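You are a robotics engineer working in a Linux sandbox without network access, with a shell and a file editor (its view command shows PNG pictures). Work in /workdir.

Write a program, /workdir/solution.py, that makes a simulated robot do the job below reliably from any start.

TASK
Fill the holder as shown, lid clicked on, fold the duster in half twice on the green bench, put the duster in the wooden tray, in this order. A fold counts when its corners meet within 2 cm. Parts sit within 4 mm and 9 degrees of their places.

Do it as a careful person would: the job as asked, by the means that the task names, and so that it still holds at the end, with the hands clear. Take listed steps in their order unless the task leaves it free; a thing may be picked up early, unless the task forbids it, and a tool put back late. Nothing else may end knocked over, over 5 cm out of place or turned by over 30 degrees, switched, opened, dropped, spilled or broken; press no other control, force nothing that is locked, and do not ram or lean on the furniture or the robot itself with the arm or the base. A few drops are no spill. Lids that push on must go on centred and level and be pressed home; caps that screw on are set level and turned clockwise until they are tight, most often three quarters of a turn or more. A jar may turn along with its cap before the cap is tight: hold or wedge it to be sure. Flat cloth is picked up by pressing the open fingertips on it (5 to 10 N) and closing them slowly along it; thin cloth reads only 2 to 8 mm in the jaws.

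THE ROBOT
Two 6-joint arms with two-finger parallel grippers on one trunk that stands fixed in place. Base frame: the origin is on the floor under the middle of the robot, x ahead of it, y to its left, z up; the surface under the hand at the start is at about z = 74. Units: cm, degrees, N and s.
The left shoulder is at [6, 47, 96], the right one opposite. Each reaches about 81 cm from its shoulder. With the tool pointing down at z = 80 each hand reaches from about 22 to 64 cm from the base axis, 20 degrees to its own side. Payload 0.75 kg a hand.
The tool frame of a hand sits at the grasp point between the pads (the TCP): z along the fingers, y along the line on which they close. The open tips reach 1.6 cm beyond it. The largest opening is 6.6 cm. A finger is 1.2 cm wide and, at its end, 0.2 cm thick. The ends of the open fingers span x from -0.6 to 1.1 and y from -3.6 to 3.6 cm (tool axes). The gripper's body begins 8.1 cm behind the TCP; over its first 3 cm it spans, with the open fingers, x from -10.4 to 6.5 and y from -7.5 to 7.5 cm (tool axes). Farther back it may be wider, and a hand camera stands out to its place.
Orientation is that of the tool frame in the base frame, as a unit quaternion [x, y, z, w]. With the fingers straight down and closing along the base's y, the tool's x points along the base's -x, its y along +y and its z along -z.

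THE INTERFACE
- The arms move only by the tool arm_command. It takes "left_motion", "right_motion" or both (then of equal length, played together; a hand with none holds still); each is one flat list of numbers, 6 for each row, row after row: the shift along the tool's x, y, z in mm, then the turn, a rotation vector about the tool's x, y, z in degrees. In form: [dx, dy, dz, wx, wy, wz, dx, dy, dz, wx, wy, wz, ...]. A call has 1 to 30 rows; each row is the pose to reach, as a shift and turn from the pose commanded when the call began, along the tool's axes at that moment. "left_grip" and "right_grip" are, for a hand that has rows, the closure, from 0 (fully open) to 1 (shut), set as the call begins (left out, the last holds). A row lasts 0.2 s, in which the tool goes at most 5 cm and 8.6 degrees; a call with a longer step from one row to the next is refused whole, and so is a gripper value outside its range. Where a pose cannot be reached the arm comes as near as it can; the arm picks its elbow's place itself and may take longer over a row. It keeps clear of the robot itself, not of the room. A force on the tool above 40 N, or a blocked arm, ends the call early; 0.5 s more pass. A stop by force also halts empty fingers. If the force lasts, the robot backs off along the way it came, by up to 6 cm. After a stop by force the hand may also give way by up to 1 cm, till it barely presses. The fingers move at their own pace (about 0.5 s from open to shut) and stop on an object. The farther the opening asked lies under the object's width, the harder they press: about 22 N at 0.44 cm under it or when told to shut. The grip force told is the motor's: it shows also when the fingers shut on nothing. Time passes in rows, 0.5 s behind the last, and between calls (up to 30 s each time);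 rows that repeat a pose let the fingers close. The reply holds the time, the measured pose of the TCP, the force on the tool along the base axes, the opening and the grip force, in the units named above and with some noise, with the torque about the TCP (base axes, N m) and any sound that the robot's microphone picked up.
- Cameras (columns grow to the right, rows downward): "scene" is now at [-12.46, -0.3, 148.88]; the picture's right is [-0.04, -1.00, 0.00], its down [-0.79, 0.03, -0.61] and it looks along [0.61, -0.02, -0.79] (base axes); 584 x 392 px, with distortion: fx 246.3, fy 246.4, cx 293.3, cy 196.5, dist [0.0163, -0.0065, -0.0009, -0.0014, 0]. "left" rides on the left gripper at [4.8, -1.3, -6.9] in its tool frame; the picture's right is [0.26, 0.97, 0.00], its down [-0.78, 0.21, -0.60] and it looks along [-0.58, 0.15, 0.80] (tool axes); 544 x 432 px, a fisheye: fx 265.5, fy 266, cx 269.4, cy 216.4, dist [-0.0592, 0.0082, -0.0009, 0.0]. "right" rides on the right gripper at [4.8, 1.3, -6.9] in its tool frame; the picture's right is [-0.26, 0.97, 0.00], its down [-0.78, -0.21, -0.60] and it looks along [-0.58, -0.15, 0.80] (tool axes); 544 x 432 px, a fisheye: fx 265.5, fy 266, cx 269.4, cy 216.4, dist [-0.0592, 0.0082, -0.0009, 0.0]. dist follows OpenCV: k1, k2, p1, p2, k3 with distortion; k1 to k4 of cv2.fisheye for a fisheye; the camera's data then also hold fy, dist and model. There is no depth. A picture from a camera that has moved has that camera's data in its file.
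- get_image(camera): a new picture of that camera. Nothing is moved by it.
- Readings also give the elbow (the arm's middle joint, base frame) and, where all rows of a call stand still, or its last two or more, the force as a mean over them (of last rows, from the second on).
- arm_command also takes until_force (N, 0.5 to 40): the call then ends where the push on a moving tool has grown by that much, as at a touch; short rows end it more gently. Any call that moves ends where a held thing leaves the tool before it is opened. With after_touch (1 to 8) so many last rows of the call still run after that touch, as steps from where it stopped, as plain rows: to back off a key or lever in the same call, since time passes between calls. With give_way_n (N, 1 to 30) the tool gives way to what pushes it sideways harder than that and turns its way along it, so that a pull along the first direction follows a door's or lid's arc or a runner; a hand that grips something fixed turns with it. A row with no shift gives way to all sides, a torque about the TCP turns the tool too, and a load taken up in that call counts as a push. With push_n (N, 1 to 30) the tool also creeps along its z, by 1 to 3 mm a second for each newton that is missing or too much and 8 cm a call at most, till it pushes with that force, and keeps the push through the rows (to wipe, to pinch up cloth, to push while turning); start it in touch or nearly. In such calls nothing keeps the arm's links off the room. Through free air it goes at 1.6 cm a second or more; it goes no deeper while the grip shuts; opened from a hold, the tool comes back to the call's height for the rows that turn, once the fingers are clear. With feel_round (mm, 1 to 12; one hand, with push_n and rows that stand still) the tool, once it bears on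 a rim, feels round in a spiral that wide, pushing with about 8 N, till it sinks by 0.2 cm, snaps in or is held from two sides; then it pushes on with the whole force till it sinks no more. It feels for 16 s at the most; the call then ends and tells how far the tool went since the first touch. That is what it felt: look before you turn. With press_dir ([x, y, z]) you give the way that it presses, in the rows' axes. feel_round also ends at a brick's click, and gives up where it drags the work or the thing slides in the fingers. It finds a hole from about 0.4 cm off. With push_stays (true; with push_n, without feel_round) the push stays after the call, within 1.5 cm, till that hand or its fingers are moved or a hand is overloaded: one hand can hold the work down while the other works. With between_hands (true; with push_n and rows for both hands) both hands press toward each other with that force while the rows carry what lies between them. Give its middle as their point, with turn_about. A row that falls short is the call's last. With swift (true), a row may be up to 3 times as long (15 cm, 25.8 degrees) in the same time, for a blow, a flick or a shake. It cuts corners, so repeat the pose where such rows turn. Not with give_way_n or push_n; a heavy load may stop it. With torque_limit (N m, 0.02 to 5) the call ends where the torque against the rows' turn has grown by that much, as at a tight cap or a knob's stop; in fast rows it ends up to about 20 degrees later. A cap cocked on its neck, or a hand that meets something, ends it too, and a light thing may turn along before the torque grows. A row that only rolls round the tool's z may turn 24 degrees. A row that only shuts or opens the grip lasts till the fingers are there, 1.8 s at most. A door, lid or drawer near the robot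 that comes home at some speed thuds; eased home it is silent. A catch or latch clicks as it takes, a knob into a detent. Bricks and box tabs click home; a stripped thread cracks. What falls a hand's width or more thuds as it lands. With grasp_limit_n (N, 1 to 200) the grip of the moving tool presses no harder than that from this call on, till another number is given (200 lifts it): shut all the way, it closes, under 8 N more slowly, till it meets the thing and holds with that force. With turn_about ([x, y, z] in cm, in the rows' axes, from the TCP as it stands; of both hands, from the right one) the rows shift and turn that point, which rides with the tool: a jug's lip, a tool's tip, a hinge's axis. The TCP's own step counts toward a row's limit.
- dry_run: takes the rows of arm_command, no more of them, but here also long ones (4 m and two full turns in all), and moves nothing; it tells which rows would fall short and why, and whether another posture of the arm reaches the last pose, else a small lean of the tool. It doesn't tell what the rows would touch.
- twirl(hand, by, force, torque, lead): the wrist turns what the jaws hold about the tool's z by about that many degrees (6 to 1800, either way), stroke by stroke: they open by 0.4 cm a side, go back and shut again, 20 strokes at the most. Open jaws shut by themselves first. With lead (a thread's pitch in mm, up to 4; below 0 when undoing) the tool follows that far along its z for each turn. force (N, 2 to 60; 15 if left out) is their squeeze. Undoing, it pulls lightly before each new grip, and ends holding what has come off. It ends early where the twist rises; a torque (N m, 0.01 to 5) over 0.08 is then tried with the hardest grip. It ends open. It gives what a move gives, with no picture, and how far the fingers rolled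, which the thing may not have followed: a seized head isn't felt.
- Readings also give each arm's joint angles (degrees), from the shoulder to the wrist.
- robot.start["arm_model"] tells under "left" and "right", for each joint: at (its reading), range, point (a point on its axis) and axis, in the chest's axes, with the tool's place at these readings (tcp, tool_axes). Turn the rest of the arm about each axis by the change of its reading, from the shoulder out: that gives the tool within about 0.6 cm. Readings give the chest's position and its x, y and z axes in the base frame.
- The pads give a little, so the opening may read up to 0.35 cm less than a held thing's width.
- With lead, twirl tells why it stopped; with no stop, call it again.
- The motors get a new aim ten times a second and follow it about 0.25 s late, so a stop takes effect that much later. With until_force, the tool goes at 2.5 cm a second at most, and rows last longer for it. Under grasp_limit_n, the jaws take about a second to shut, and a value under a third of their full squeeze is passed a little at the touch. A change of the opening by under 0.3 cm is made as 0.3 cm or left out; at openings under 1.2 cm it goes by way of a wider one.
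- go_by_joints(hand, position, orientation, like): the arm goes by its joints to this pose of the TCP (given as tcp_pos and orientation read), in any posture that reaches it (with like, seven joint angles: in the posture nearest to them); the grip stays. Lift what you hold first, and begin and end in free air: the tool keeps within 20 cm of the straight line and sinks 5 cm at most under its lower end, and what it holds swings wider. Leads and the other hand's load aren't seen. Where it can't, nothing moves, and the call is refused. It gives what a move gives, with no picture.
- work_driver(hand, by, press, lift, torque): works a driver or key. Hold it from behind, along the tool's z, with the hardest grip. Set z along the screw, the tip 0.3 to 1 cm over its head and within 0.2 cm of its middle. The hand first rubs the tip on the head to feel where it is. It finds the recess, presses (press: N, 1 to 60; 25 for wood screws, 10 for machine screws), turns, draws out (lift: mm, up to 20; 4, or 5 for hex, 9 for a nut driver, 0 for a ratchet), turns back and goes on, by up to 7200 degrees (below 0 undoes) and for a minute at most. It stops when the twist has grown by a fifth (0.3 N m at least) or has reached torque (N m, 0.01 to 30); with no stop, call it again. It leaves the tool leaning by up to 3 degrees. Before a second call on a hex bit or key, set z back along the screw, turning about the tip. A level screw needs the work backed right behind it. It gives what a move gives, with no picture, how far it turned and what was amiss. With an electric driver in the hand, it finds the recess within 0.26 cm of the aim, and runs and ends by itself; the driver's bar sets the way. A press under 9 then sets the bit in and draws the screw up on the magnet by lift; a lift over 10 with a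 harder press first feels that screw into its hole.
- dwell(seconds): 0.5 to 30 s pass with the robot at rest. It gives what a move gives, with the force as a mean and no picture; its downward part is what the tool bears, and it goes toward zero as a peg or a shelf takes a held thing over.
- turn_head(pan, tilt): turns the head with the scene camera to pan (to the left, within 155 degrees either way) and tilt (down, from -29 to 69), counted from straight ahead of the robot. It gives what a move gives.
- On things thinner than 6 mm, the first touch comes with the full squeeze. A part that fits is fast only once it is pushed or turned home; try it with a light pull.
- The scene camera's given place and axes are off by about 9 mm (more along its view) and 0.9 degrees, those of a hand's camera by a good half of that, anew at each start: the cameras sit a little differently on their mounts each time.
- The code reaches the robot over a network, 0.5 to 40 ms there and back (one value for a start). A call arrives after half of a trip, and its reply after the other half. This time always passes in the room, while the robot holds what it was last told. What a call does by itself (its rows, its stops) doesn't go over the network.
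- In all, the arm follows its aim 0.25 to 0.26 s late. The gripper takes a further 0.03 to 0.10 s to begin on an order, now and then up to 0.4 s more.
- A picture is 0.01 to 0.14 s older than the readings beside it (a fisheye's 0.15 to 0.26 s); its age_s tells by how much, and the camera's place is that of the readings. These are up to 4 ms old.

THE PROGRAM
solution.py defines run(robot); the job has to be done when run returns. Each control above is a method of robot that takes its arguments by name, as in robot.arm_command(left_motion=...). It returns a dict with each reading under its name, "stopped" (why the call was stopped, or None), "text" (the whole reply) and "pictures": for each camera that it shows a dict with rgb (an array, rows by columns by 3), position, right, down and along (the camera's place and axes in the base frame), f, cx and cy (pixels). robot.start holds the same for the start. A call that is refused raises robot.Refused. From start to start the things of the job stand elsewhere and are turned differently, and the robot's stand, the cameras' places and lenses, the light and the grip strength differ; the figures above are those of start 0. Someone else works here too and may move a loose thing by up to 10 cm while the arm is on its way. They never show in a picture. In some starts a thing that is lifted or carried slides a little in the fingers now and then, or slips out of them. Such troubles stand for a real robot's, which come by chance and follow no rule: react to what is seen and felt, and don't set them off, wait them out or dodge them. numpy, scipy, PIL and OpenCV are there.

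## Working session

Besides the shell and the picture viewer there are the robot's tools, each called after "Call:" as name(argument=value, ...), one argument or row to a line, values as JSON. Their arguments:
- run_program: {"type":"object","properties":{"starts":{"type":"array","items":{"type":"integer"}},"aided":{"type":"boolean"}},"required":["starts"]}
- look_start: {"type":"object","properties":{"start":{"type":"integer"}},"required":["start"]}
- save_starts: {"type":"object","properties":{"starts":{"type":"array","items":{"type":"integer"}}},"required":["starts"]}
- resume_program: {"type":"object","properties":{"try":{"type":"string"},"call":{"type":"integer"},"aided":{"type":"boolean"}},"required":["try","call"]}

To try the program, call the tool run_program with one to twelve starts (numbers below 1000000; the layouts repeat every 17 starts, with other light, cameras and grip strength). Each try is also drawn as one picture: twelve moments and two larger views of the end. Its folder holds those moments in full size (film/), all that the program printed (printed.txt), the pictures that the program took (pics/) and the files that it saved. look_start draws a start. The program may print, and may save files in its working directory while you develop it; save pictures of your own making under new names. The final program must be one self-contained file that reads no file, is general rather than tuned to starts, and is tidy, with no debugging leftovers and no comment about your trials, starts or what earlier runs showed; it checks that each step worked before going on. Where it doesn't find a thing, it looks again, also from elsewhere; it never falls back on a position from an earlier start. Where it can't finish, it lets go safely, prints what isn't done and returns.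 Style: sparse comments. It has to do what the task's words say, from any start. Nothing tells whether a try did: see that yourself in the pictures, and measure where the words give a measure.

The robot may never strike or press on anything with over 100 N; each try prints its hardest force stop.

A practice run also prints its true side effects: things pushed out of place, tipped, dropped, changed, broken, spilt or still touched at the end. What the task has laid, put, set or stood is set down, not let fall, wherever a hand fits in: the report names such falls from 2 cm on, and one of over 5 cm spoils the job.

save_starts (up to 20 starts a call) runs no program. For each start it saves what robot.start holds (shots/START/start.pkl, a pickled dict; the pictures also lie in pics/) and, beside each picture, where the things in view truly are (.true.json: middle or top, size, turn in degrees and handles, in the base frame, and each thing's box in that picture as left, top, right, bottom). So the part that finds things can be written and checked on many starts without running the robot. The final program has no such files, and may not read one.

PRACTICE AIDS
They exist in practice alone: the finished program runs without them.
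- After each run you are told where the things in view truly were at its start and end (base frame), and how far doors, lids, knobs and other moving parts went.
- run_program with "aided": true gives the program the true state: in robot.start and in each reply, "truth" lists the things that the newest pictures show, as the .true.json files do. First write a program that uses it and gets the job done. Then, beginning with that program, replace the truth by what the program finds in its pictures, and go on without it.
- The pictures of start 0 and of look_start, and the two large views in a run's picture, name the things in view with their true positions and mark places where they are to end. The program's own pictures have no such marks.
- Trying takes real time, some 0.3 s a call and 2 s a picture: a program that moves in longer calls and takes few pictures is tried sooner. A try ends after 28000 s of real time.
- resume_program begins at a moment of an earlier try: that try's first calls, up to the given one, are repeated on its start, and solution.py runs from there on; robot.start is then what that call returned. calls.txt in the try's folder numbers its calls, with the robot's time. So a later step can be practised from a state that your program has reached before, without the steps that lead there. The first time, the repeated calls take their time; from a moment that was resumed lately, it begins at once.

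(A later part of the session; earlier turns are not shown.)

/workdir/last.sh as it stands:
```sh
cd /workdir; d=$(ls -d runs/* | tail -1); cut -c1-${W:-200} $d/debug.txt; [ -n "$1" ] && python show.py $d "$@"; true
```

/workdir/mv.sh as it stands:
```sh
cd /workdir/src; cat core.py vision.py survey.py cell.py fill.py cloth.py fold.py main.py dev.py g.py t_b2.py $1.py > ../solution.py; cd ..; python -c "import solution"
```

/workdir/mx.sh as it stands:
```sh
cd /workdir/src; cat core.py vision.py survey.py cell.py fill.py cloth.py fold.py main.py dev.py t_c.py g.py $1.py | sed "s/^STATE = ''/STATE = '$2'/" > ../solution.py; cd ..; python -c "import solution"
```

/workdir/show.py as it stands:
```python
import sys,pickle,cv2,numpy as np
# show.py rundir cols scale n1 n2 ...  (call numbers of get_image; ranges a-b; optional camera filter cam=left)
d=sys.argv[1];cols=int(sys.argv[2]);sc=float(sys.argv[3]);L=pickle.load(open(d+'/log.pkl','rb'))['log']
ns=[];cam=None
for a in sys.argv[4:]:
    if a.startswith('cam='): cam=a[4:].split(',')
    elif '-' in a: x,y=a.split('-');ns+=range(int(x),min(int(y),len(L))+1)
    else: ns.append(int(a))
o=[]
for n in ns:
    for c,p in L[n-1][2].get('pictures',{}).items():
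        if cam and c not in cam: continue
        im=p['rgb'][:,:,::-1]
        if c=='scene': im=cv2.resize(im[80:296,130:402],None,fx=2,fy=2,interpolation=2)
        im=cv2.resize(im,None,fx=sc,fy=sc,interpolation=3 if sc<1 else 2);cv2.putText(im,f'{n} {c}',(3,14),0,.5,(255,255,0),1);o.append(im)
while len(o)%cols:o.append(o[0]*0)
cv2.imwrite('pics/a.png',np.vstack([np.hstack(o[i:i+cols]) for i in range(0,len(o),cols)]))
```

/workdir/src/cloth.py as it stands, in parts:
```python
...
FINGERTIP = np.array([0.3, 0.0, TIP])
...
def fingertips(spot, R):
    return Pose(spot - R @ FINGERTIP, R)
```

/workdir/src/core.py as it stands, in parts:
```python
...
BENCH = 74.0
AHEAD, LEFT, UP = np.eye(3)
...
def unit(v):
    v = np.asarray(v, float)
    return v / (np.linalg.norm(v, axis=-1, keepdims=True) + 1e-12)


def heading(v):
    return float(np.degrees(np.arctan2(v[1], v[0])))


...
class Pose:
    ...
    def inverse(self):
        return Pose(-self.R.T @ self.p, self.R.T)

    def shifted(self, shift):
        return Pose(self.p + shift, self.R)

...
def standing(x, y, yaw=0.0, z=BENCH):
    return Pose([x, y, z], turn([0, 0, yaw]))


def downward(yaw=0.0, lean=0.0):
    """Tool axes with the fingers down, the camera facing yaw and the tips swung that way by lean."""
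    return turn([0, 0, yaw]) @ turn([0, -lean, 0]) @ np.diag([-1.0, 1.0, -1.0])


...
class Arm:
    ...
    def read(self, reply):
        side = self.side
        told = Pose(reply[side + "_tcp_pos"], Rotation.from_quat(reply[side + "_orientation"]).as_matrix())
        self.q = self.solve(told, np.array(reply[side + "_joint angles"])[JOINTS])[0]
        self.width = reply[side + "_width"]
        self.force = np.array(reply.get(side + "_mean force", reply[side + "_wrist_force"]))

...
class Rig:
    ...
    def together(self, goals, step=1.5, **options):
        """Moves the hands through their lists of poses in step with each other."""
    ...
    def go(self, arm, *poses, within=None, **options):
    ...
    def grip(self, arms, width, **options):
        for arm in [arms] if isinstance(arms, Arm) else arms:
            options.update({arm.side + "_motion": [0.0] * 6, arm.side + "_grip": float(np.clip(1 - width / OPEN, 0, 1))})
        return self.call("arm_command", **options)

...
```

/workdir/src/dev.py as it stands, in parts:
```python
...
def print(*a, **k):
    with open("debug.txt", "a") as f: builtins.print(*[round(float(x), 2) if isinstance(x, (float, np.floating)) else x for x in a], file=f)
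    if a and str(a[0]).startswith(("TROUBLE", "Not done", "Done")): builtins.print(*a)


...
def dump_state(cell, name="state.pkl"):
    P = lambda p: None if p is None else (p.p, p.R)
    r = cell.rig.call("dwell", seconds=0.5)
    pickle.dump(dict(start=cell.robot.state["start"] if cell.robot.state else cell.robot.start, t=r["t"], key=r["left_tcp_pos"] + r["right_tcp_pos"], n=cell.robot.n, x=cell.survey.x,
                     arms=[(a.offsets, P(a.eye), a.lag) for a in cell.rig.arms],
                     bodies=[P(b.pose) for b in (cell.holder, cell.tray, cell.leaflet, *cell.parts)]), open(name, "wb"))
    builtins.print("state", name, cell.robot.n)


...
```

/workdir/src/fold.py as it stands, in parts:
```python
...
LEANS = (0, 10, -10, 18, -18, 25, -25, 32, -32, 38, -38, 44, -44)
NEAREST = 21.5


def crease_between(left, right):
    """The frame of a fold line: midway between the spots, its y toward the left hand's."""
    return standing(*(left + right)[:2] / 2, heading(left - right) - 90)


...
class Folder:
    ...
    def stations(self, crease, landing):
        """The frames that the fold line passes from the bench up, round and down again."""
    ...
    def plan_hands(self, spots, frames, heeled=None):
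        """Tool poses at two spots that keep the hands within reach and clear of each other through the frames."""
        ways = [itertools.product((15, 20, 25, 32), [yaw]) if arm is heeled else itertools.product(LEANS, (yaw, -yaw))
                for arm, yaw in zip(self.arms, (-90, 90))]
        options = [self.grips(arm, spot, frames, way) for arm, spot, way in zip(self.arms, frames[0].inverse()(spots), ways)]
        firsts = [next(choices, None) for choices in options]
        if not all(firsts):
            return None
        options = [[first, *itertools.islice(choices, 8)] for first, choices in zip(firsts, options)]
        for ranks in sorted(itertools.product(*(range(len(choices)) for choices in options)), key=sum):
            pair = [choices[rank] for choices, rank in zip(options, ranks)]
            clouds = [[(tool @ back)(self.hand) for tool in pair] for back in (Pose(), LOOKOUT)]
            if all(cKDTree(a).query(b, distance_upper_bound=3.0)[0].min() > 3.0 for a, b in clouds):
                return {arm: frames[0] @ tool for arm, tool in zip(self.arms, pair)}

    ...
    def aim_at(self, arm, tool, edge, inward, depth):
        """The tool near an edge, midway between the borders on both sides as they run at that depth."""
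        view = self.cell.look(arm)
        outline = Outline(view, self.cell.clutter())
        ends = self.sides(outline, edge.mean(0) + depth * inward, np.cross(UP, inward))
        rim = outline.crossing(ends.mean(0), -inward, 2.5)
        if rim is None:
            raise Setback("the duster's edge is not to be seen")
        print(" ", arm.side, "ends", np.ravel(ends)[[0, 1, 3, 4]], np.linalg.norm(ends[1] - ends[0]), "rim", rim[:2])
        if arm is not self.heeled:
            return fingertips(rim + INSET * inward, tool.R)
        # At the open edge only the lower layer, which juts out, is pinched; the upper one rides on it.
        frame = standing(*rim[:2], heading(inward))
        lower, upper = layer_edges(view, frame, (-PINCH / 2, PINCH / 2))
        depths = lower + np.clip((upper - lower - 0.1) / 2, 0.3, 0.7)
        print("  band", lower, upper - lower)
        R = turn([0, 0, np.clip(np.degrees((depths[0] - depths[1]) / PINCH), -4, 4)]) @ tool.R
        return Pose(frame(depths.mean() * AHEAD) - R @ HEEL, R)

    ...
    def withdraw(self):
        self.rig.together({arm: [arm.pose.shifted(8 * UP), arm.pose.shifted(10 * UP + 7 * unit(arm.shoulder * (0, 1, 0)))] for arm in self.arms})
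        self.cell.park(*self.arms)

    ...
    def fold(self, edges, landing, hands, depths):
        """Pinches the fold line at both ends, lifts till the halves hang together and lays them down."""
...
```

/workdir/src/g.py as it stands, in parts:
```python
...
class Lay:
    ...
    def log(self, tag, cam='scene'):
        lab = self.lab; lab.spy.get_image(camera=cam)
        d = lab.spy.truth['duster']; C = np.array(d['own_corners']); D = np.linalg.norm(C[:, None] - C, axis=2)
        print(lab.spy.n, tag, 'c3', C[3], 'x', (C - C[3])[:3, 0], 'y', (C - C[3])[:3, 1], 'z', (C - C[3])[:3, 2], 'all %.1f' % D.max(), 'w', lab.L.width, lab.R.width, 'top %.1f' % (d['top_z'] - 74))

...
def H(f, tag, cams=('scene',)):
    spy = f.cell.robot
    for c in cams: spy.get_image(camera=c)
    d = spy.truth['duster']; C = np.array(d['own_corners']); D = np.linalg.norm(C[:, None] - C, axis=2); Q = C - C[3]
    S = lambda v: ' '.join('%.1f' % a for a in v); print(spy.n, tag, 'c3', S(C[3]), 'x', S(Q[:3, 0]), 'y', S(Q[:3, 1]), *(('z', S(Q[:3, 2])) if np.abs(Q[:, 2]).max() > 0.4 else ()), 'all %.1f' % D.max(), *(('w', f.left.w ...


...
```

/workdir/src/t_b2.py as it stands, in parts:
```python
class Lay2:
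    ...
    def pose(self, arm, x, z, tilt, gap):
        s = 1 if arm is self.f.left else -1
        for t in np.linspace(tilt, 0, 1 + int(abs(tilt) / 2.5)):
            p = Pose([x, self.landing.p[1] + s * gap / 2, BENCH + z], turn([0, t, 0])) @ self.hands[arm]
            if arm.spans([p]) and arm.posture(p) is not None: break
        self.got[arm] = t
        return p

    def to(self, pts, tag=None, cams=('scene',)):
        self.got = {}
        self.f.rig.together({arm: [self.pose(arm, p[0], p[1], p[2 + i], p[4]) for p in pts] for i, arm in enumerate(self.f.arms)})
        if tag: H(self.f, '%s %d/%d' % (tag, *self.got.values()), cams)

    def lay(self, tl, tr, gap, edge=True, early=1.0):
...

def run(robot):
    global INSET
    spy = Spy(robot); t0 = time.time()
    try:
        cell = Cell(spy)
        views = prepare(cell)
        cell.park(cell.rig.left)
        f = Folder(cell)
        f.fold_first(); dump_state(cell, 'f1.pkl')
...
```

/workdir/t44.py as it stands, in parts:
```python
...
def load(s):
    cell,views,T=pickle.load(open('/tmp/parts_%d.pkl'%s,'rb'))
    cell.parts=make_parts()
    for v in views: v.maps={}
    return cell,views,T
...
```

View /workdir/pics/a.png

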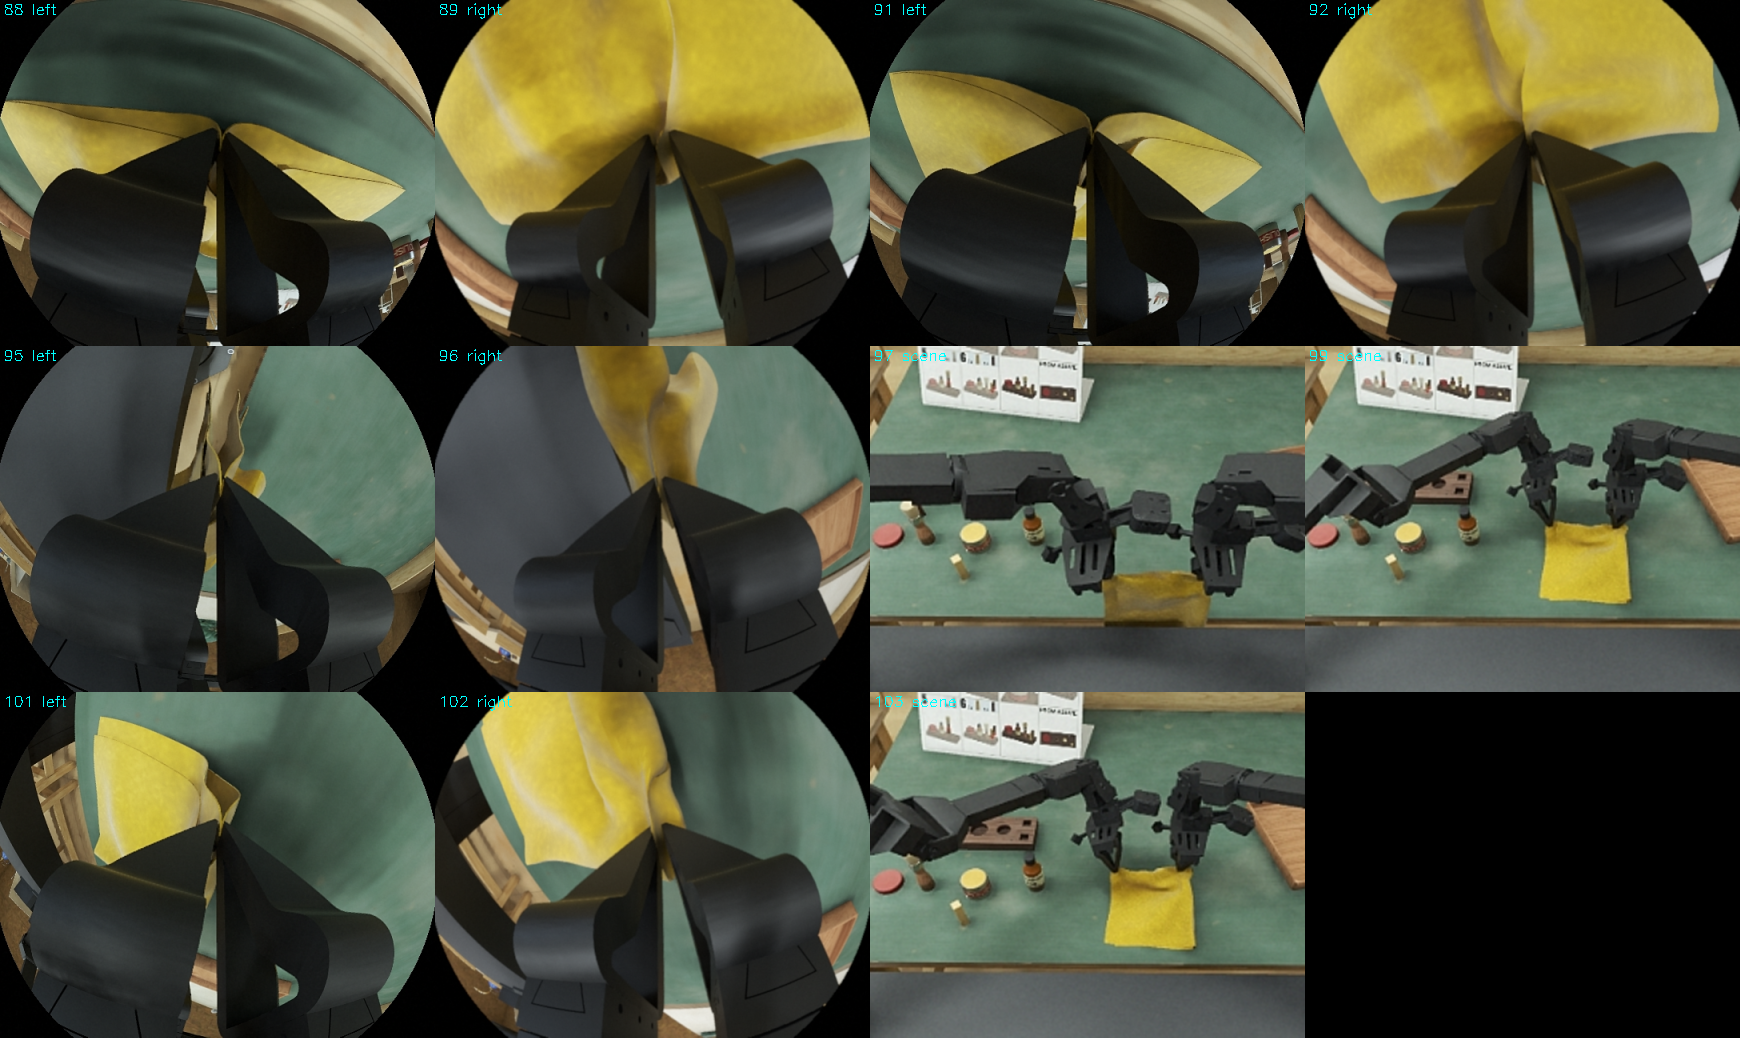

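```bash
cd /workdir && grep -h " pinched" runs/055_start{35,36,37,38,42}/debug.txt runs/054_start12/debug.txt | sed 's/.*top/top/' | tr '\n' ';'; python - <<'E'
import pickle,cv2,numpy as np
rows=[]
for s,n in ((14,87),(7,88),(8,87),(4,89)):
    L=pickle.load(open(f'runs/064_start{s}/log.pkl','rb'))['log']
    ims=[]
    for k in (n-4,n-1,n+2,n+6,n+3,n+7):
        for c,p in L[k-1][2].get('pictures',{}).items():
            ims.append(cv2.resize(p['rgb'][:300,40:500,::-1],None,fx=.7,fy=.7,interpolation=3))
    rows.append(np.hstack(ims))
cv2.imwrite('pics/a.png',np.vstack(rows))
E
```

```text
top 75.7 w 0.19 0.21 pairs 29.8 all 46.0;top 77.6 w 0.21 0.21 pairs 1.1 all 30.0;top 75.7 w 0.2 0.2 pairs 30.0 all 46.1;top 76.4 w 0.18 0.18 pairs 1.1 all 31.9;top 75.7 w 0.19 0.24 pairs 29.9 all 45.9;top 76.5 w 0.68 0.19 pairs 0.9 all 31.2;top 75.7 w 0.24 0.2 pairs 29.9 all 46.0;top 77.7 w 0.31 0.18 pairs 0.8 all 31.1;top 75.7 w 0.21 0.23 pairs 29.9 all 46.1;top 76.6 w 0.23 0.18 pairs 0.7 all 31.0;top 75.7 w 0.49 0.19 pairs 29.9 all 46.1;top 77.0 w 0.22 0.27 pairs 0.9 all 31.0;
```

View /workdir/pics/a.png

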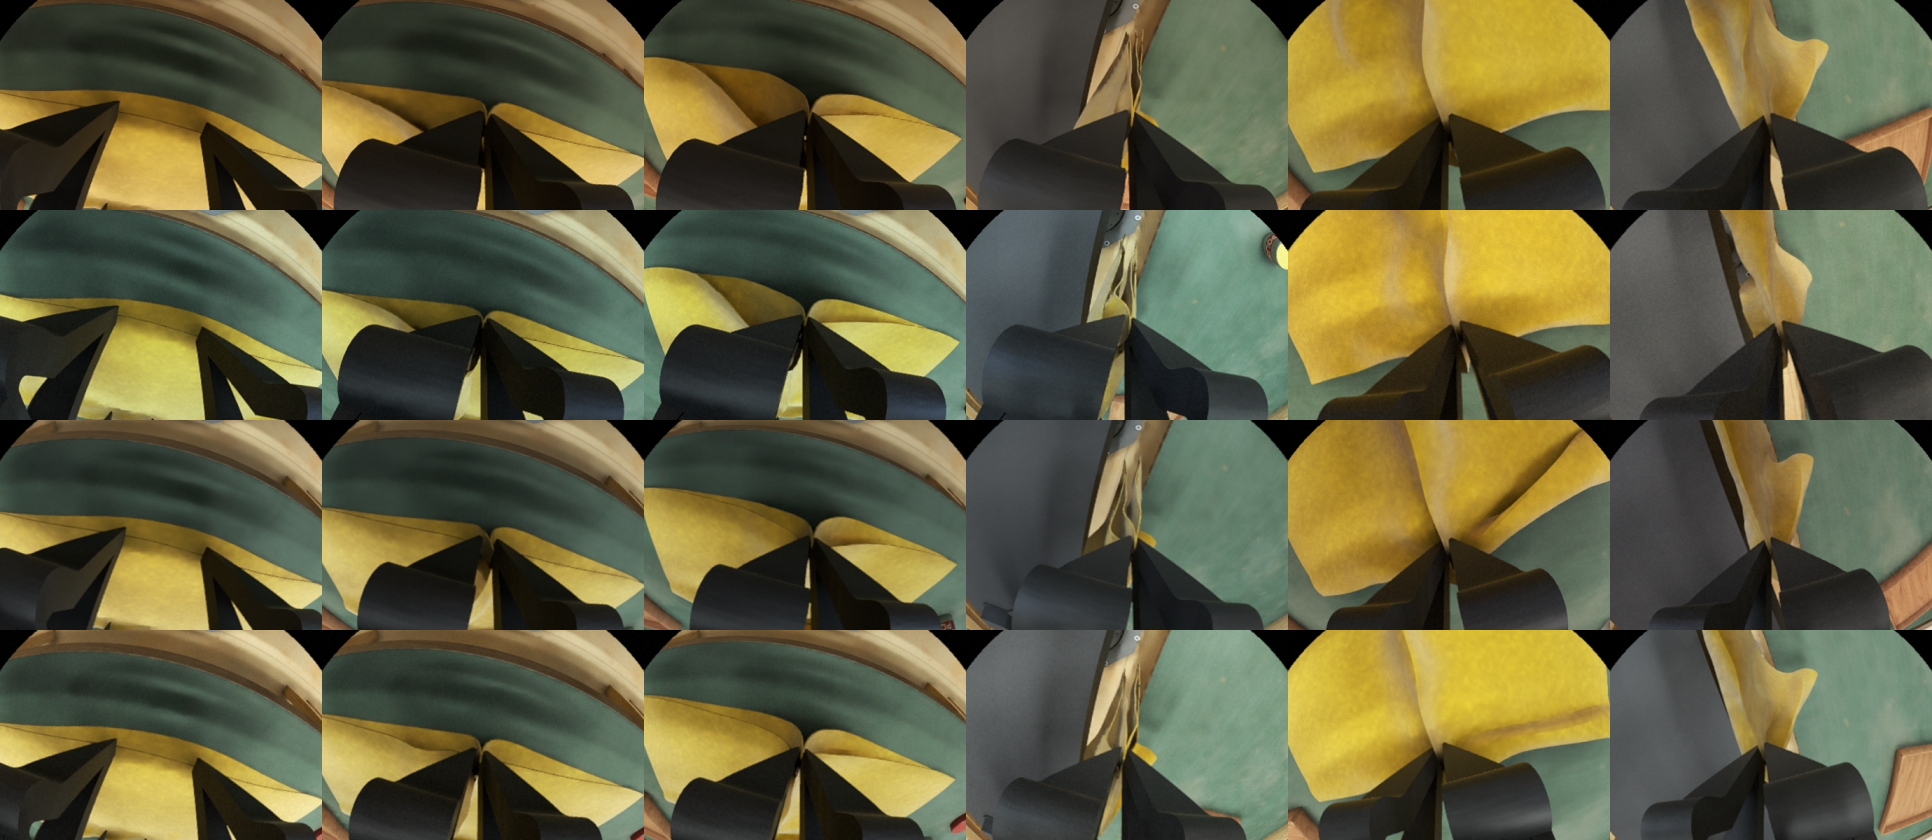

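```bash
cd /workdir && cat src/e23.py src/e24.py src/e27.py src/e28.py | grep -v '^$'; for d in runs/059* runs/060* runs/061*; do echo $d; grep " c3 " $d/debug.txt | cut -c1-140; done; grep -n "FINGER = " -A8 src/vision.py | cut -c1-200
```

```text
def exp(lab, L, R, rig):
    f = Folder(lab.cell); f.side = 34.3
    y = Lay(lab, f); y.drag(4)
    rig.grip((L, R), 3.3); y.log('open'); f.withdraw(); y.log('end')
def exp(lab, L, R, rig):
    f = Folder(lab.cell); f.side = 34.3
    y = hold2(lab, f); y.drag(4); y.to((45, 0.7))
    rig.grip((L, R), 3.3); y.log('open'); f.withdraw(); y.log('end')
def exp(lab, L, R, rig):
    f = Folder(lab.cell); f.side = 34.3
    tow(lab, f, 'mid', np.array([-2.1, -2.0, 0]), 6.6, 0.3)
def exp(lab, L, R, rig):
    second(lab, 0.9, 0)
runs/059_start38
runs/060_start42
22 pinched c3 [29.3 10.  74.1] x [-0.2 -1.2 -1.5] y [  0.7 -30.  -30.2] z [0.1 0.1 0. ] all 30.9 w 0.28 0.21 top 3.8
30 regripped c3 [31.  11.5 74.1] x [-1.8 -2.5 -2.1] y [ -1.  -31.8 -32.9] z [0.  0.1 0. ] all 33.0 w 0.16 0.18 top 3.4
33 up c3 [30.9 11.  74.1] x [-2.1 -2.5 -2. ] y [ -1.1 -30.8 -32.1] z [0.  0.1 0. ] all 32.2 w 0.16 0.18 top 4.8
36 hanging c3 [ 26.5 -13.2  74.1] x [-3.7 -5.2 -6.3] y [16.6 14.7  0.3] z [ 2.6  2.3 -3.7] all 17.7 w 0.16 0.18 top 20.0
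38 laid c3 [ 23.1 -14.5  69.9] x [ 5.3  4.3 -2.7] y [19.5 17.8  3.7] z [4.2 4.2 1.8] all 20.6 w 0.16 0.21 top 6.4
44 released c3 [ 22.9 -14.6  70.1] x [ 5.5  4.6 -2.6] y [19.7 17.9  3.7] z [4.  4.  1.7] all 20.8 w 3.27 3.29 top 3.5
runs/061_start42
17 pinched c3 [28.8  9.4 74.1] x [-0.1 -1.1 -1. ] y [  1.2 -28.8 -29.3] z [0.  0.1 0. ] all 30.5 w 0.37 0.85 top 3.2
20 regripped c3 [28.8  9.4 74.1] x [-0.1 -1.1 -1. ] y [  1.2 -28.6 -29.1] z [0.  0.1 0. ] all 30.3 w 0.37 0.62 top 2.5
23 up c3 [28.7  8.7 74.1] x [-0.2 -0.7 -0.3] y [  1.3 -27.4 -28.3] z [0.  0.1 0. ] all 29.6 w 0.35 0.21 top 5.1
26 hanging c3 [21.4  2.  79.5] x [ 1.2 -2.5 -2.7] y [0.5 0.1 0.4] z [-2.2 -2.  -2.8] all 3.9 w 0.32 0.21 top 20.1
28 laid c3 [32.1 -2.  75.4] x [-0.6 -4.4 -5.1] y [3.6 4.  3.9] z [-1.3 -1.2 -1.3] all 6.6 w 0.32 0.21 top 5.7
33 released c3 [32.2 -2.  75.4] x [-0.7 -4.4 -5.1] y [3.6 4.1 4.1] z [-1.3 -1.3 -1.3] all 6.7 w 3.33 3.29 top 4.0
24:FINGER = [((-0.19, 0.78), (0.0, 0.23), TIP), ((-1.45, 1.5), (0.33, 1.85), -1.8), ((-2.15, 1.9), (0.52, 2.55), -3.75),
25-          ((-2.5, 2.75), (0.6, 2.7), -4.7), ((-2.6, 2.9), (0.6, 2.7), -5.3), ((-2.1, 2.2), (0.6, 2.7), -6.6)]
26-FINGER_LINES = [((-0.19, -0.01, TIP), (-1.8, 0.43, -2.8), (0, 1, 0)),
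27-                ((0.77, 0.23, TIP), (1.68, 2.11, -2.8), (-0.5, -1, 0)),
28-                ((-0.15, -0.01, TIP), (0.8, -0.01, TIP), (0, 0, -1))]
29-
30-
31-def sample(image, pixels, how=cv2.INTER_LINEAR):
32-    flat = np.asarray(pixels, np.float32).reshape(-1, 2)
```

```bash
cd /workdir && for s in 2 3 4 7 8 9 12 14; do cp runs/064_start$s/f1.pkl states/k$s.pkl; done; cat >> src/g.py <<'E'


def from_pinch(lab):
    f = Folder(lab.cell); f.side = 34.3; f.brink = max(lab.cell.holder.pose.p[0] - 31, 21.75)
    L, R = f.arms
    tools = {a: a.pose.shifted((BENCH - a.pose(FINGERTIP)[2]) * UP) for a in f.arms}
    return f, tools, unit(tools[R](FINGERTIP) - tools[L](FINGERTIP))


def finish(f, tools, tl=25, tr=20, gap=0):
    crease = crease_between(*(t(FINGERTIP) for t in tools.values()))
    hands = {a: crease.inverse() @ t for a, t in tools.items()}
    landing = standing(28.5 if f.brink < 26 else 35, -5)
    frames = f.stations(crease, landing)
    f.rig.together({a: [fr @ Pose(s * gap / 2 * LEFT) @ hands[a] for fr in frames[1:-5]] for a, s in zip(f.arms, (1, -1))})
    H(f, 'hanging', ('left', 'right', 'scene'))
    y = Lay2(f, hands, landing); y.lay(tl, tr, gap)
    f.rig.grip(f.arms, 3.3); y.to([(y.X + 1, 8, 0, 0, gap)]); f.withdraw(); H(f, 'released')
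E
python - <<'E'
s=open('/workdir/src/t_b2.py').read()
i=s.index('def run(robot)')
open('/workdir/src/g.py','a').write(s[:i].rstrip()+'\n')
open('/workdir/src/t_b2.py','w').write('\n\n'+s[i:])
E
cat > src/e30.py <<'E'


def exp(lab, L, R, rig):
    f, tools, way = from_pinch(lab)
    up = lambda h: rig.together({a: [t.shifted(h * UP)] for a, t in tools.items()})
    up(7); H(f, 'up7', ('left',)); up(3.5); H(f, 'down3.5', ('left', 'right'))
    rig.grip(L, 3.0); H(f, 'open', ('left',))
    new = fingertips(tools[L](FINGERTIP) + 2.0 * way, downward(heading(way), 25))
    rig.go(L, tools[L].shifted(6.5 * UP)); rig.grip(L, 4.5)
    rig.go(L, new.shifted(6.5 * UP)); H(f, 'over', ('left',))
    rig.go(L, new.shifted(2.5 * UP), step=1.0); H(f, 'down', ('left',))
    rig.grip(L, 0, grasp_limit_n=30); H(f, 'pinched', ('left', 'right'))
    tools[L] = new
    finish(f, tools)
E
sh mx.sh e30 k14
```

```text
(no output)
```

Call:
resume_program(
  try="064_start14",
  call=87,
  aided=true,
)

```text
start 14: the program ran to its end; ended at 231 s after 29 calls; force stops 0; side effects: none; picture: runs/065_start14/film.png
truly, at the start (base frame, cm): polish tin middle [42.9, 17.9, 76.1], turned -173.0 degrees; lemon oil bottle middle [39.8, 43.7, 78.7], turned 147.0 degrees; round wax brush middle [44.9, 34.7, 79.6], turned -68.0 degrees; pale filler stick middle [45.1, 24.0, 77.1], turned -115.0 degrees; dark filler stick middle [28.2, 32.2, 77.1], turned -125.0 degrees; red lid middle [37.4, 34.0, 74.6], turned -174.0 degrees; duster middle [47.0, -3.1, 74.0], its own corners [[29.7, 14.9, 74.1], [29.4, -19.5, 74.1], [63.5, -20.3, 74.1], [63.8, 14.0, 74.1]], 100% lying open; green bench top [65.0, -3.0, 74.0], turned -90.0 degrees; wooden tray top [44.2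, -36.3, 74.5], turned -78.0 degrees
truly, at the end (base frame, cm): polish tin middle [42.9, 17.9, 76.1], turned -173.0 degrees; lemon oil bottle middle [39.8, 43.7, 78.7], turned 147.0 degrees; round wax brush middle [44.9, 34.7, 79.6], turned -68.0 degrees; pale filler stick middle [45.1, 24.0, 77.1], turned -115.0 degrees; dark filler stick middle [28.2, 32.2, 77.1], turned -125.0 degrees; red lid middle [37.4, 34.0, 74.6], turned -174.0 degrees; duster middle [35.8, -4.5, 75.0], its own corners [[29.2, 1.8, 74.0], [29.9, 4.9, 74.1], [27.5, 4.0, 74.1], [26.7, 2.5, 74.1]], 25% lying open; green bench top [65.0, -3.0, 74.0], turned -90.0 degrees; wooden tray top [44.2, -36.3, 74.5], turned -78.0 degrees; wooden tray middle [44.2, -36.3, 75.5], turned -78.0 degrees
```

```bash
cd /workdir && sh last.sh 4 0.75 1-24
```

```text
2 up7 c3 28.9 10.9 74.1 x -0.3 -2.2 -1.9 y 0.1 -24.9 -26.2 all 26.3
5 down3.5 c3 28.8 10.7 74.1 x -0.3 -2.0 -1.8 y 0.1 -24.4 -25.7 all 25.8
7 open c3 28.8 10.7 74.1 x -0.4 -2.0 -1.8 y 0.1 -24.4 -25.7 all 25.8
11 over c3 28.7 10.6 74.1 x -0.3 -1.9 -1.7 y 0.2 -24.3 -25.6 all 25.8
13 down c3 28.7 10.6 74.1 x -0.3 -1.9 -1.7 y 0.1 -24.3 -25.6 all 25.7
16 pinched c3 28.7 10.4 74.1 x -0.4 -1.9 -1.7 y 0.1 -24.0 -25.4 all 25.5 w 0.23 0.19
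21 hanging c3 21.3 3.5 76.0 x 4.4 -1.1 -1.2 y -3.8 0.9 0.1 z -1.8 3.0 0.8 all 8.7 w 0.21 0.19
23 edge 25/20 c3 26.7 2.5 74.1 x 2.5 3.3 0.9 y -0.7 2.4 1.5 all 4.1
29 released c3 26.7 2.5 74.1 x 2.5 3.2 0.8 y -0.7 2.4 1.5 all 4.0
```

View /workdir/pics/a.png

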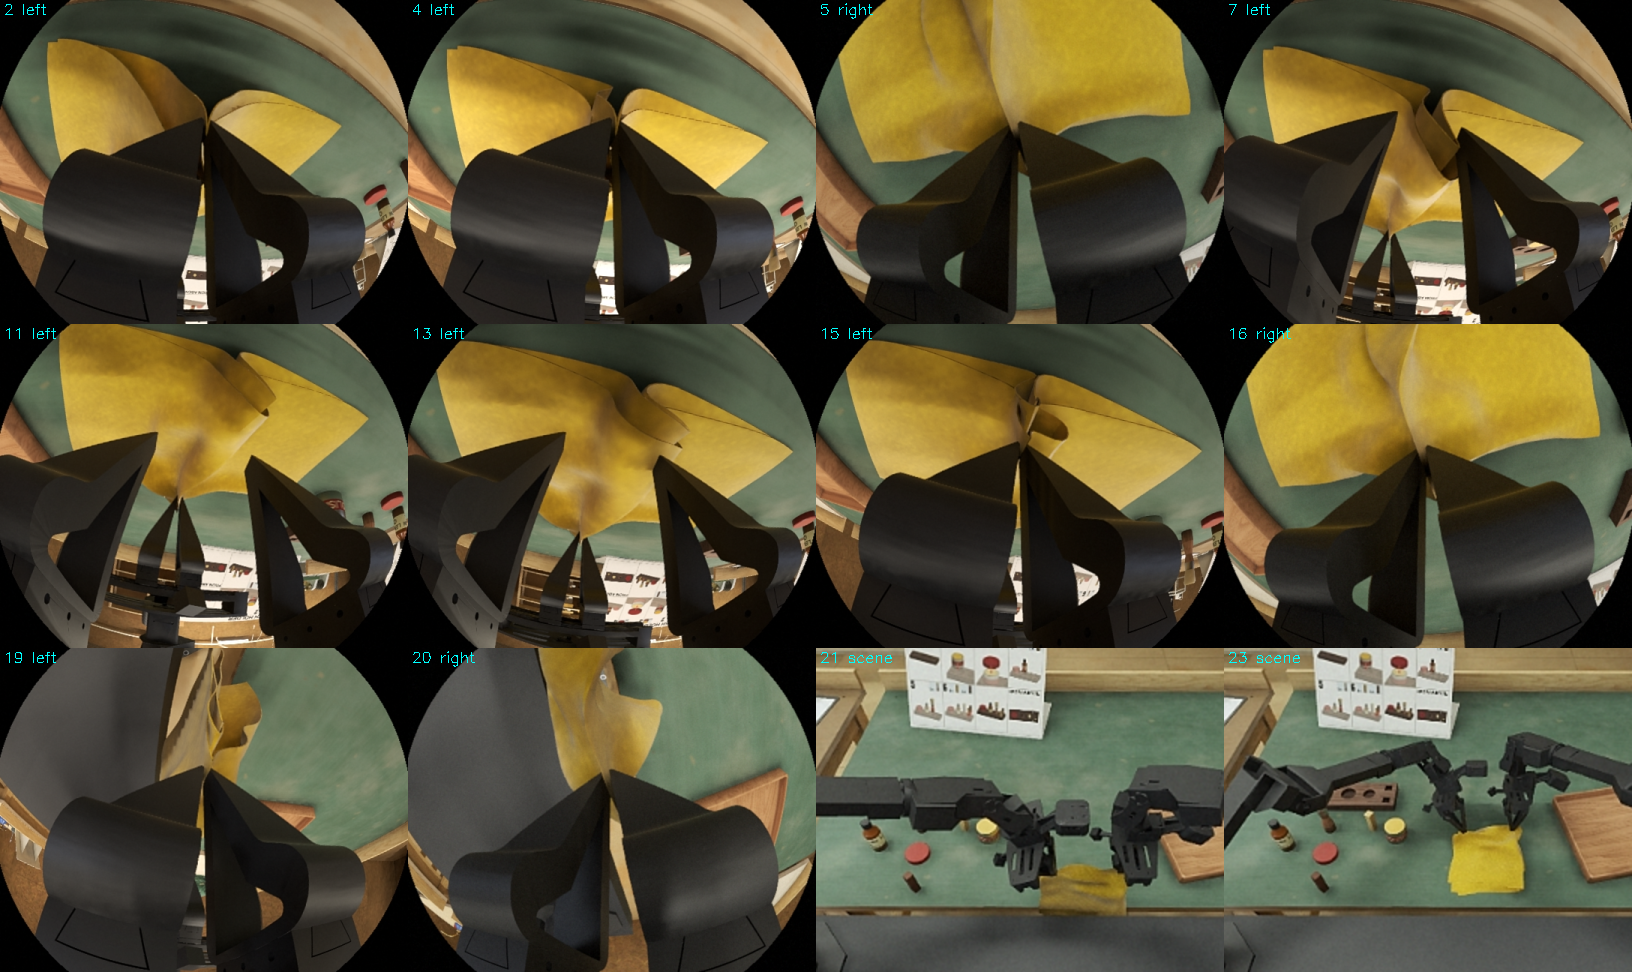

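```bash
cd /workdir && python - <<'E'
s=open('src/fold.py').read()
s=s.replace("itertools.product((15, 20, 25, 32), [yaw])","itertools.product(HEEL_LEANS, [yaw])")
s=s.replace("depths = lower + np.clip((upper - lower - 0.1) / 2, 0.3, 0.7)","depths = lower + np.clip((upper - lower - 0.1) / 2, *HEEL_DEPTH)")
s=s.replace("NEAREST = 21.5\n","NEAREST = 21.5\nHEEL_LEANS, HEEL_DEPTH = (15, 20, 25, 32), (0.3, 0.7)\n")
open('src/fold.py','w').write(s)
s=open('src/dev.py').read()
s=s.replace('    builtins.print("state", name, cell.robot.n)','    print("state", name, cell.robot.n)')
open('src/dev.py','w').write(s)
E
cat > src/v2.py <<'E'


V_INSET, V_GAP = 2.5, 0
HEEL_LEANS, HEEL_DEPTH = (28, 32), (0.3, 0.35)
def trial(y):
    y.to([(21.5, 18, 0, 0, -1.2)], 'closer', ('left', 'right', 'scene'))
    y.lay(30, 15, -1.2)
E
sh mv.sh v2
```

```text
(no output)
```

Call:
run_program(
  starts=[3,4,7,8,9,14],
  aided=true,
)

```text
start 3: the program ran to its end; ended at 222 s after 108 calls; force stops 0; side effects: none; picture: runs/066_start3/film.png
truly, at the start (base frame, cm): polish tin middle [36.4, 29.0, 76.1], turned -5.0 degrees; lemon oil bottle middle [26.7, 48.6, 78.7], turned 24.0 degrees; round wax brush middle [24.7, 40.5, 79.6], turned -137.0 degrees; pale filler stick middle [30.2, 33.5, 77.1], turned -83.0 degrees; dark filler stick middle [39.6, 57.8, 77.1], turned -53.0 degrees; red lid middle [27.3, 26.4, 74.6], turned 106.0 degrees; duster middle [39.9, 1.3, 74.0], its own corners [[20.8, 17.4, 74.1], [24.1, -16.8, 74.1], [58.1, -14.1, 74.1], [54.8, 20.0, 74.1]], 100% lying open; green bench top [60.0, 2.0, 74.0], turned -90.0 degrees; wooden tray middle [47.4, -35.8, 75.5], turned -75.0 degrees
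truly, at the end (base frame, cm): polish tin middle [36.4, 29.0, 76.1], turned -5.0 degrees; lemon oil bottle middle [26.7, 48.6, 78.7], turned 24.0 degrees; round wax brush middle [24.7, 40.5, 79.6], turned -137.0 degrees; pale filler stick middle [30.2, 33.5, 77.1], turned -83.0 degrees; dark filler stick middle [39.6, 57.8, 77.1], turned -53.0 degrees; red lid middle [27.3, 26.4, 74.6], turned 106.0 degrees; duster middle [35.2, -6.2, 74.7], its own corners [[27.2, 2.0, 74.1], [25.8, 0.0, 74.4], [27.0, 1.7, 74.3], [27.0, 1.7, 74.2]], 25% lying open; green bench top [60.0, 2.0, 74.0], turned -90.0 degrees; wooden tray top [47.4, -35.8, 74.5], turned -75.0 degrees; wooden tray middle [47.4, -35.8, 75.5], turned -75.0 degrees

start 4: the program ran to its end; ended at 179 s after 80 calls; force stops 0; side effects: none; picture: runs/066_start4/film.png
truly, at the start (base frame, cm): polish tin middle [45.1, 20.2, 76.1], turned 174.0 degrees; lemon oil bottle middle [28.2, 36.7, 78.7], turned 114.0 degrees; round wax brush middle [55.0, 48.4, 79.6], turned 48.0 degrees; pale filler stick middle [42.3, 38.7, 77.1], turned -110.0 degrees; dark filler stick middle [47.3, 27.7, 77.1], turned 65.0 degrees; red lid middle [36.2, 23.6, 74.6], turned 104.0 degrees; duster middle [43.7, -6.0, 74.0], its own corners [[26.7, 12.4, 74.1], [25.7, -22.0, 74.1], [59.9, -23.5, 74.1], [60.7, 10.7, 74.1]], 100% lying open; green bench top [65.0, -3.0, 74.0], turned -90.0 degrees; wooden tray top [55.1, -39.1, 74.5], turned -94.0 degrees
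truly, at the end (base frame, cm): polish tin middle [45.1, 20.2, 76.1], turned 174.0 degrees; lemon oil bottle middle [28.2, 36.7, 78.7], turned 114.0 degrees; round wax brush middle [55.0, 48.4, 79.6], turned 48.0 degrees; pale filler stick middle [42.3, 38.7, 77.1], turned -110.0 degrees; dark filler stick middle [47.3, 27.7, 77.1], turned 65.0 degrees; red lid middle [36.2, 23.6, 74.6], turned 104.0 degrees; duster middle [36.5, -5.5, 74.2], its own corners [[28.2, 12.3, 74.2], [28.5, -22.0, 74.2], [28.6, -22.8, 74.1], [28.5, 11.5, 74.1]], 54% lying open; green bench top [65.0, -3.0, 74.0], turned -90.0 degrees; wooden tray middle [55.1, -39.1, 75.5], turned -94.0 degrees
TROUBLE the left hand can't get to the duster

start 7: the program ran to its end; ended at 240 s after 113 calls; force stops 0; side effects: none; picture: runs/066_start7/film.png
truly, at the start (base frame, cm): polish tin middle [41.7, 12.3, 76.1], turned 31.0 degrees; lemon oil bottle middle [36.5, 31.3, 78.7], turned -80.0 degrees; round wax brush middle [49.4, 38.6, 79.6], turned 31.0 degrees; pale filler stick middle [48.8, 17.7, 77.1], turned -63.0 degrees; dark filler stick middle [40.7, 42.2, 77.1], turned 78.0 degrees; red lid middle [29.4, 21.4, 74.6], turned -35.0 degrees; duster middle [45.6, -12.7, 74.0], its own corners [[30.1, 7.0, 74.1], [26.4, -27.2, 74.1], [60.3, -31.5, 74.1], [64.0, 2.6, 74.1]], 100% lying open; green bench top [65.0, -13.0, 74.0], turned -90.0 degrees; wooden tray top [41.0, -50.3, 74.5], turned -83.0 degrees; leaflet middle [76.7, 17.8, 87.3], turned -96.0 degrees
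truly, at the end (base frame, cm): polish tin middle [41.5, 12.6, 76.1], turned 29.0 degrees; lemon oil bottle middle [36.5, 31.3, 78.7], turned -80.0 degrees; round wax brush middle [49.4, 38.6, 79.6], turned 31.0 degrees; pale filler stick middle [48.8, 17.7, 77.1], turned -63.0 degrees; dark filler stick middle [40.7, 42.2, 77.1], turned 78.0 degrees; red lid middle [29.4, 21.4, 74.6], turned -35.0 degrees; duster middle [34.6, -10.2, 75.5], its own corners [[32.3, -8.7, 74.1], [26.6, -1.9, 74.1], [20.5, -11.2, 74.1], [32.3, -12.8, 74.1]], 30% lying open; green bench top [65.0, -13.0, 74.0], turned -90.0 degrees; wooden tray top [41.0, -50.3, 74.5], turned -83.0 degrees; wooden tray middle [41.0, -50.3, 75.5], turned -83.0 degrees

start 8: the program ran to its end; ended at 232 s after 110 calls; force stops 0; side effects: none; picture: runs/066_start8/film.png
truly, at the start (base frame, cm): polish tin middle [40.7, 20.7, 76.1], turned -104.0 degrees; lemon oil bottle middle [41.3, 39.5, 78.7], turned -97.0 degrees; round wax brush middle [49.6, 29.5, 79.6], turned 103.0 degrees; pale filler stick middle [37.8, 32.3, 77.1], turned 117.0 degrees; dark filler stick middle [56.9, 46.0, 77.1], turned -82.0 degrees; red lid middle [29.5, 40.2, 74.6], turned 76.0 degrees; duster middle [47.6, -4.9, 74.0], its own corners [[30.5, 13.4, 74.1], [29.7, -20.9, 74.1], [63.8, -22.4, 74.1], [64.6, 11.8, 74.1]], 100% lying open; green bench top [65.0, -3.0, 74.0], turned -90.0 degrees; wooden tray top [55.9, -43.3, 74.5], turned -63.0 degrees
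truly, at the end (base frame, cm): polish tin middle [40.7, 20.7, 76.1], turned -104.0 degrees; lemon oil bottle middle [41.3, 39.5, 78.7], turned -97.0 degrees; round wax brush middle [49.6, 29.5, 79.6], turned 103.0 degrees; pale filler stick middle [37.8, 32.3, 77.1], turned 117.0 degrees; dark filler stick middle [56.9, 46.0, 77.1], turned -82.0 degrees; red lid middle [29.5, 40.2, 74.6], turned 76.0 degrees; duster middle [35.8, -6.3, 74.8], its own corners [[28.4, 3.3, 74.1], [27.6, 1.0, 74.4], [27.9, 2.0, 74.2], [27.9, 1.2, 74.1]], 26% lying open; green bench top [65.0, -3.0, 74.0], turned -90.0 degrees; wooden tray top [55.9, -43.3, 74.5], turned -63.0 degrees; wooden tray middle [55.9, -43.3, 75.5], turned -63.0 degrees

start 9: the program ran to its end; ended at 176 s after 77 calls; force stops 0; side effects: none; picture: runs/066_start9/film.png
truly, at the start (base frame, cm): polish tin middle [40.1, 29.4, 76.1], turned 36.0 degrees; lemon oil bottle middle [41.5, 17.8, 78.7], turned 180.0 degrees; round wax brush middle [41.0, 39.8, 79.6], turned -85.0 degrees; pale filler stick middle [32.5, 30.5, 77.1], turned -55.0 degrees; dark filler stick middle [47.7, 43.1, 77.1], turned 42.0 degrees; red lid middle [41.7, 47.8, 74.6], turned 80.0 degrees; duster middle [44.3, -3.4, 74.0], its own corners [[25.5, 13.2, 74.1], [28.0, -21.1, 74.1], [62.2, -19.3, 74.1], [59.7, 15.0, 74.1]], 100% lying open; green bench top [65.0, -3.0, 74.0], turned -90.0 degrees; wooden tray top [55.9, -44.2, 74.5], turned -75.0 degrees
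truly, at the end (base frame, cm): polish tin middle [40.1, 29.4, 76.1], turned 36.0 degrees; lemon oil bottle middle [41.5, 17.8, 78.7], turned 180.0 degrees; round wax brush middle [41.0, 39.8, 79.6], turned -85.0 degrees; pale filler stick middle [32.5, 30.5, 77.1], turned -55.0 degrees; dark filler stick middle [47.7, 43.1, 77.1], turned 42.0 degrees; red lid middle [41.7, 47.8, 74.6], turned 80.0 degrees; duster middle [36.9, -5.5, 74.1], its own corners [[29.4, 12.7, 74.1], [28.2, -21.7, 74.2], [28.6, -22.3, 74.1], [29.8, 11.9, 74.1]], 54% lying open; green bench top [65.0, -3.0, 74.0], turned -90.0 degrees; wooden tray middle [55.9, -44.2, 75.5], turned -75.0 degrees
TROUBLE the left hand can't get to the duster

start 14: the program ran to its end; ended at 232 s after 110 calls; force stops 0; side effects: none; picture: runs/066_start14/film.png
truly, at the start (base frame, cm): polish tin middle [42.9, 17.9, 76.1], turned -173.0 degrees; lemon oil bottle middle [39.8, 43.7, 78.7], turned 147.0 degrees; round wax brush middle [44.9, 34.7, 79.6], turned -68.0 degrees; pale filler stick middle [45.1, 24.0, 77.1], turned -115.0 degrees; dark filler stick middle [28.2, 32.2, 77.1], turned -125.0 degrees; red lid middle [37.4, 34.0, 74.6], turned -174.0 degrees; duster middle [47.0, -3.1, 74.0], its own corners [[29.7, 14.9, 74.1], [29.4, -19.5, 74.1], [63.5, -20.3, 74.1], [63.8, 14.0, 74.1]], 100% lying open; green bench top [65.0, -3.0, 74.0], turned -90.0 degrees; wooden tray top [44.2, -36.3, 74.5], turned -78.0 degrees
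truly, at the end (base frame, cm): polish tin middle [42.9, 17.9, 76.1], turned -173.0 degrees; lemon oil bottle middle [39.8, 43.7, 78.7], turned 147.0 degrees; round wax brush middle [44.9, 34.7, 79.6], turned -68.0 degrees; pale filler stick middle [45.1, 24.0, 77.1], turned -115.0 degrees; dark filler stick middle [28.2, 32.2, 77.1], turned -125.0 degrees; red lid middle [37.4, 34.0, 74.6], turned -174.0 degrees; duster middle [36.9, -6.2, 74.7], its own corners [[28.2, 1.5, 74.1], [27.5, -0.7, 74.4], [28.0, 1.6, 74.3], [28.2, 0.7, 74.2]], 26% lying open; green bench top [65.0, -3.0, 74.0], turned -90.0 degrees; wooden tray top [44.2, -36.3, 74.5], turned -78.0 degrees; wooden tray middle [44.2, -36.3, 75.5], turned -78.0 degrees
```

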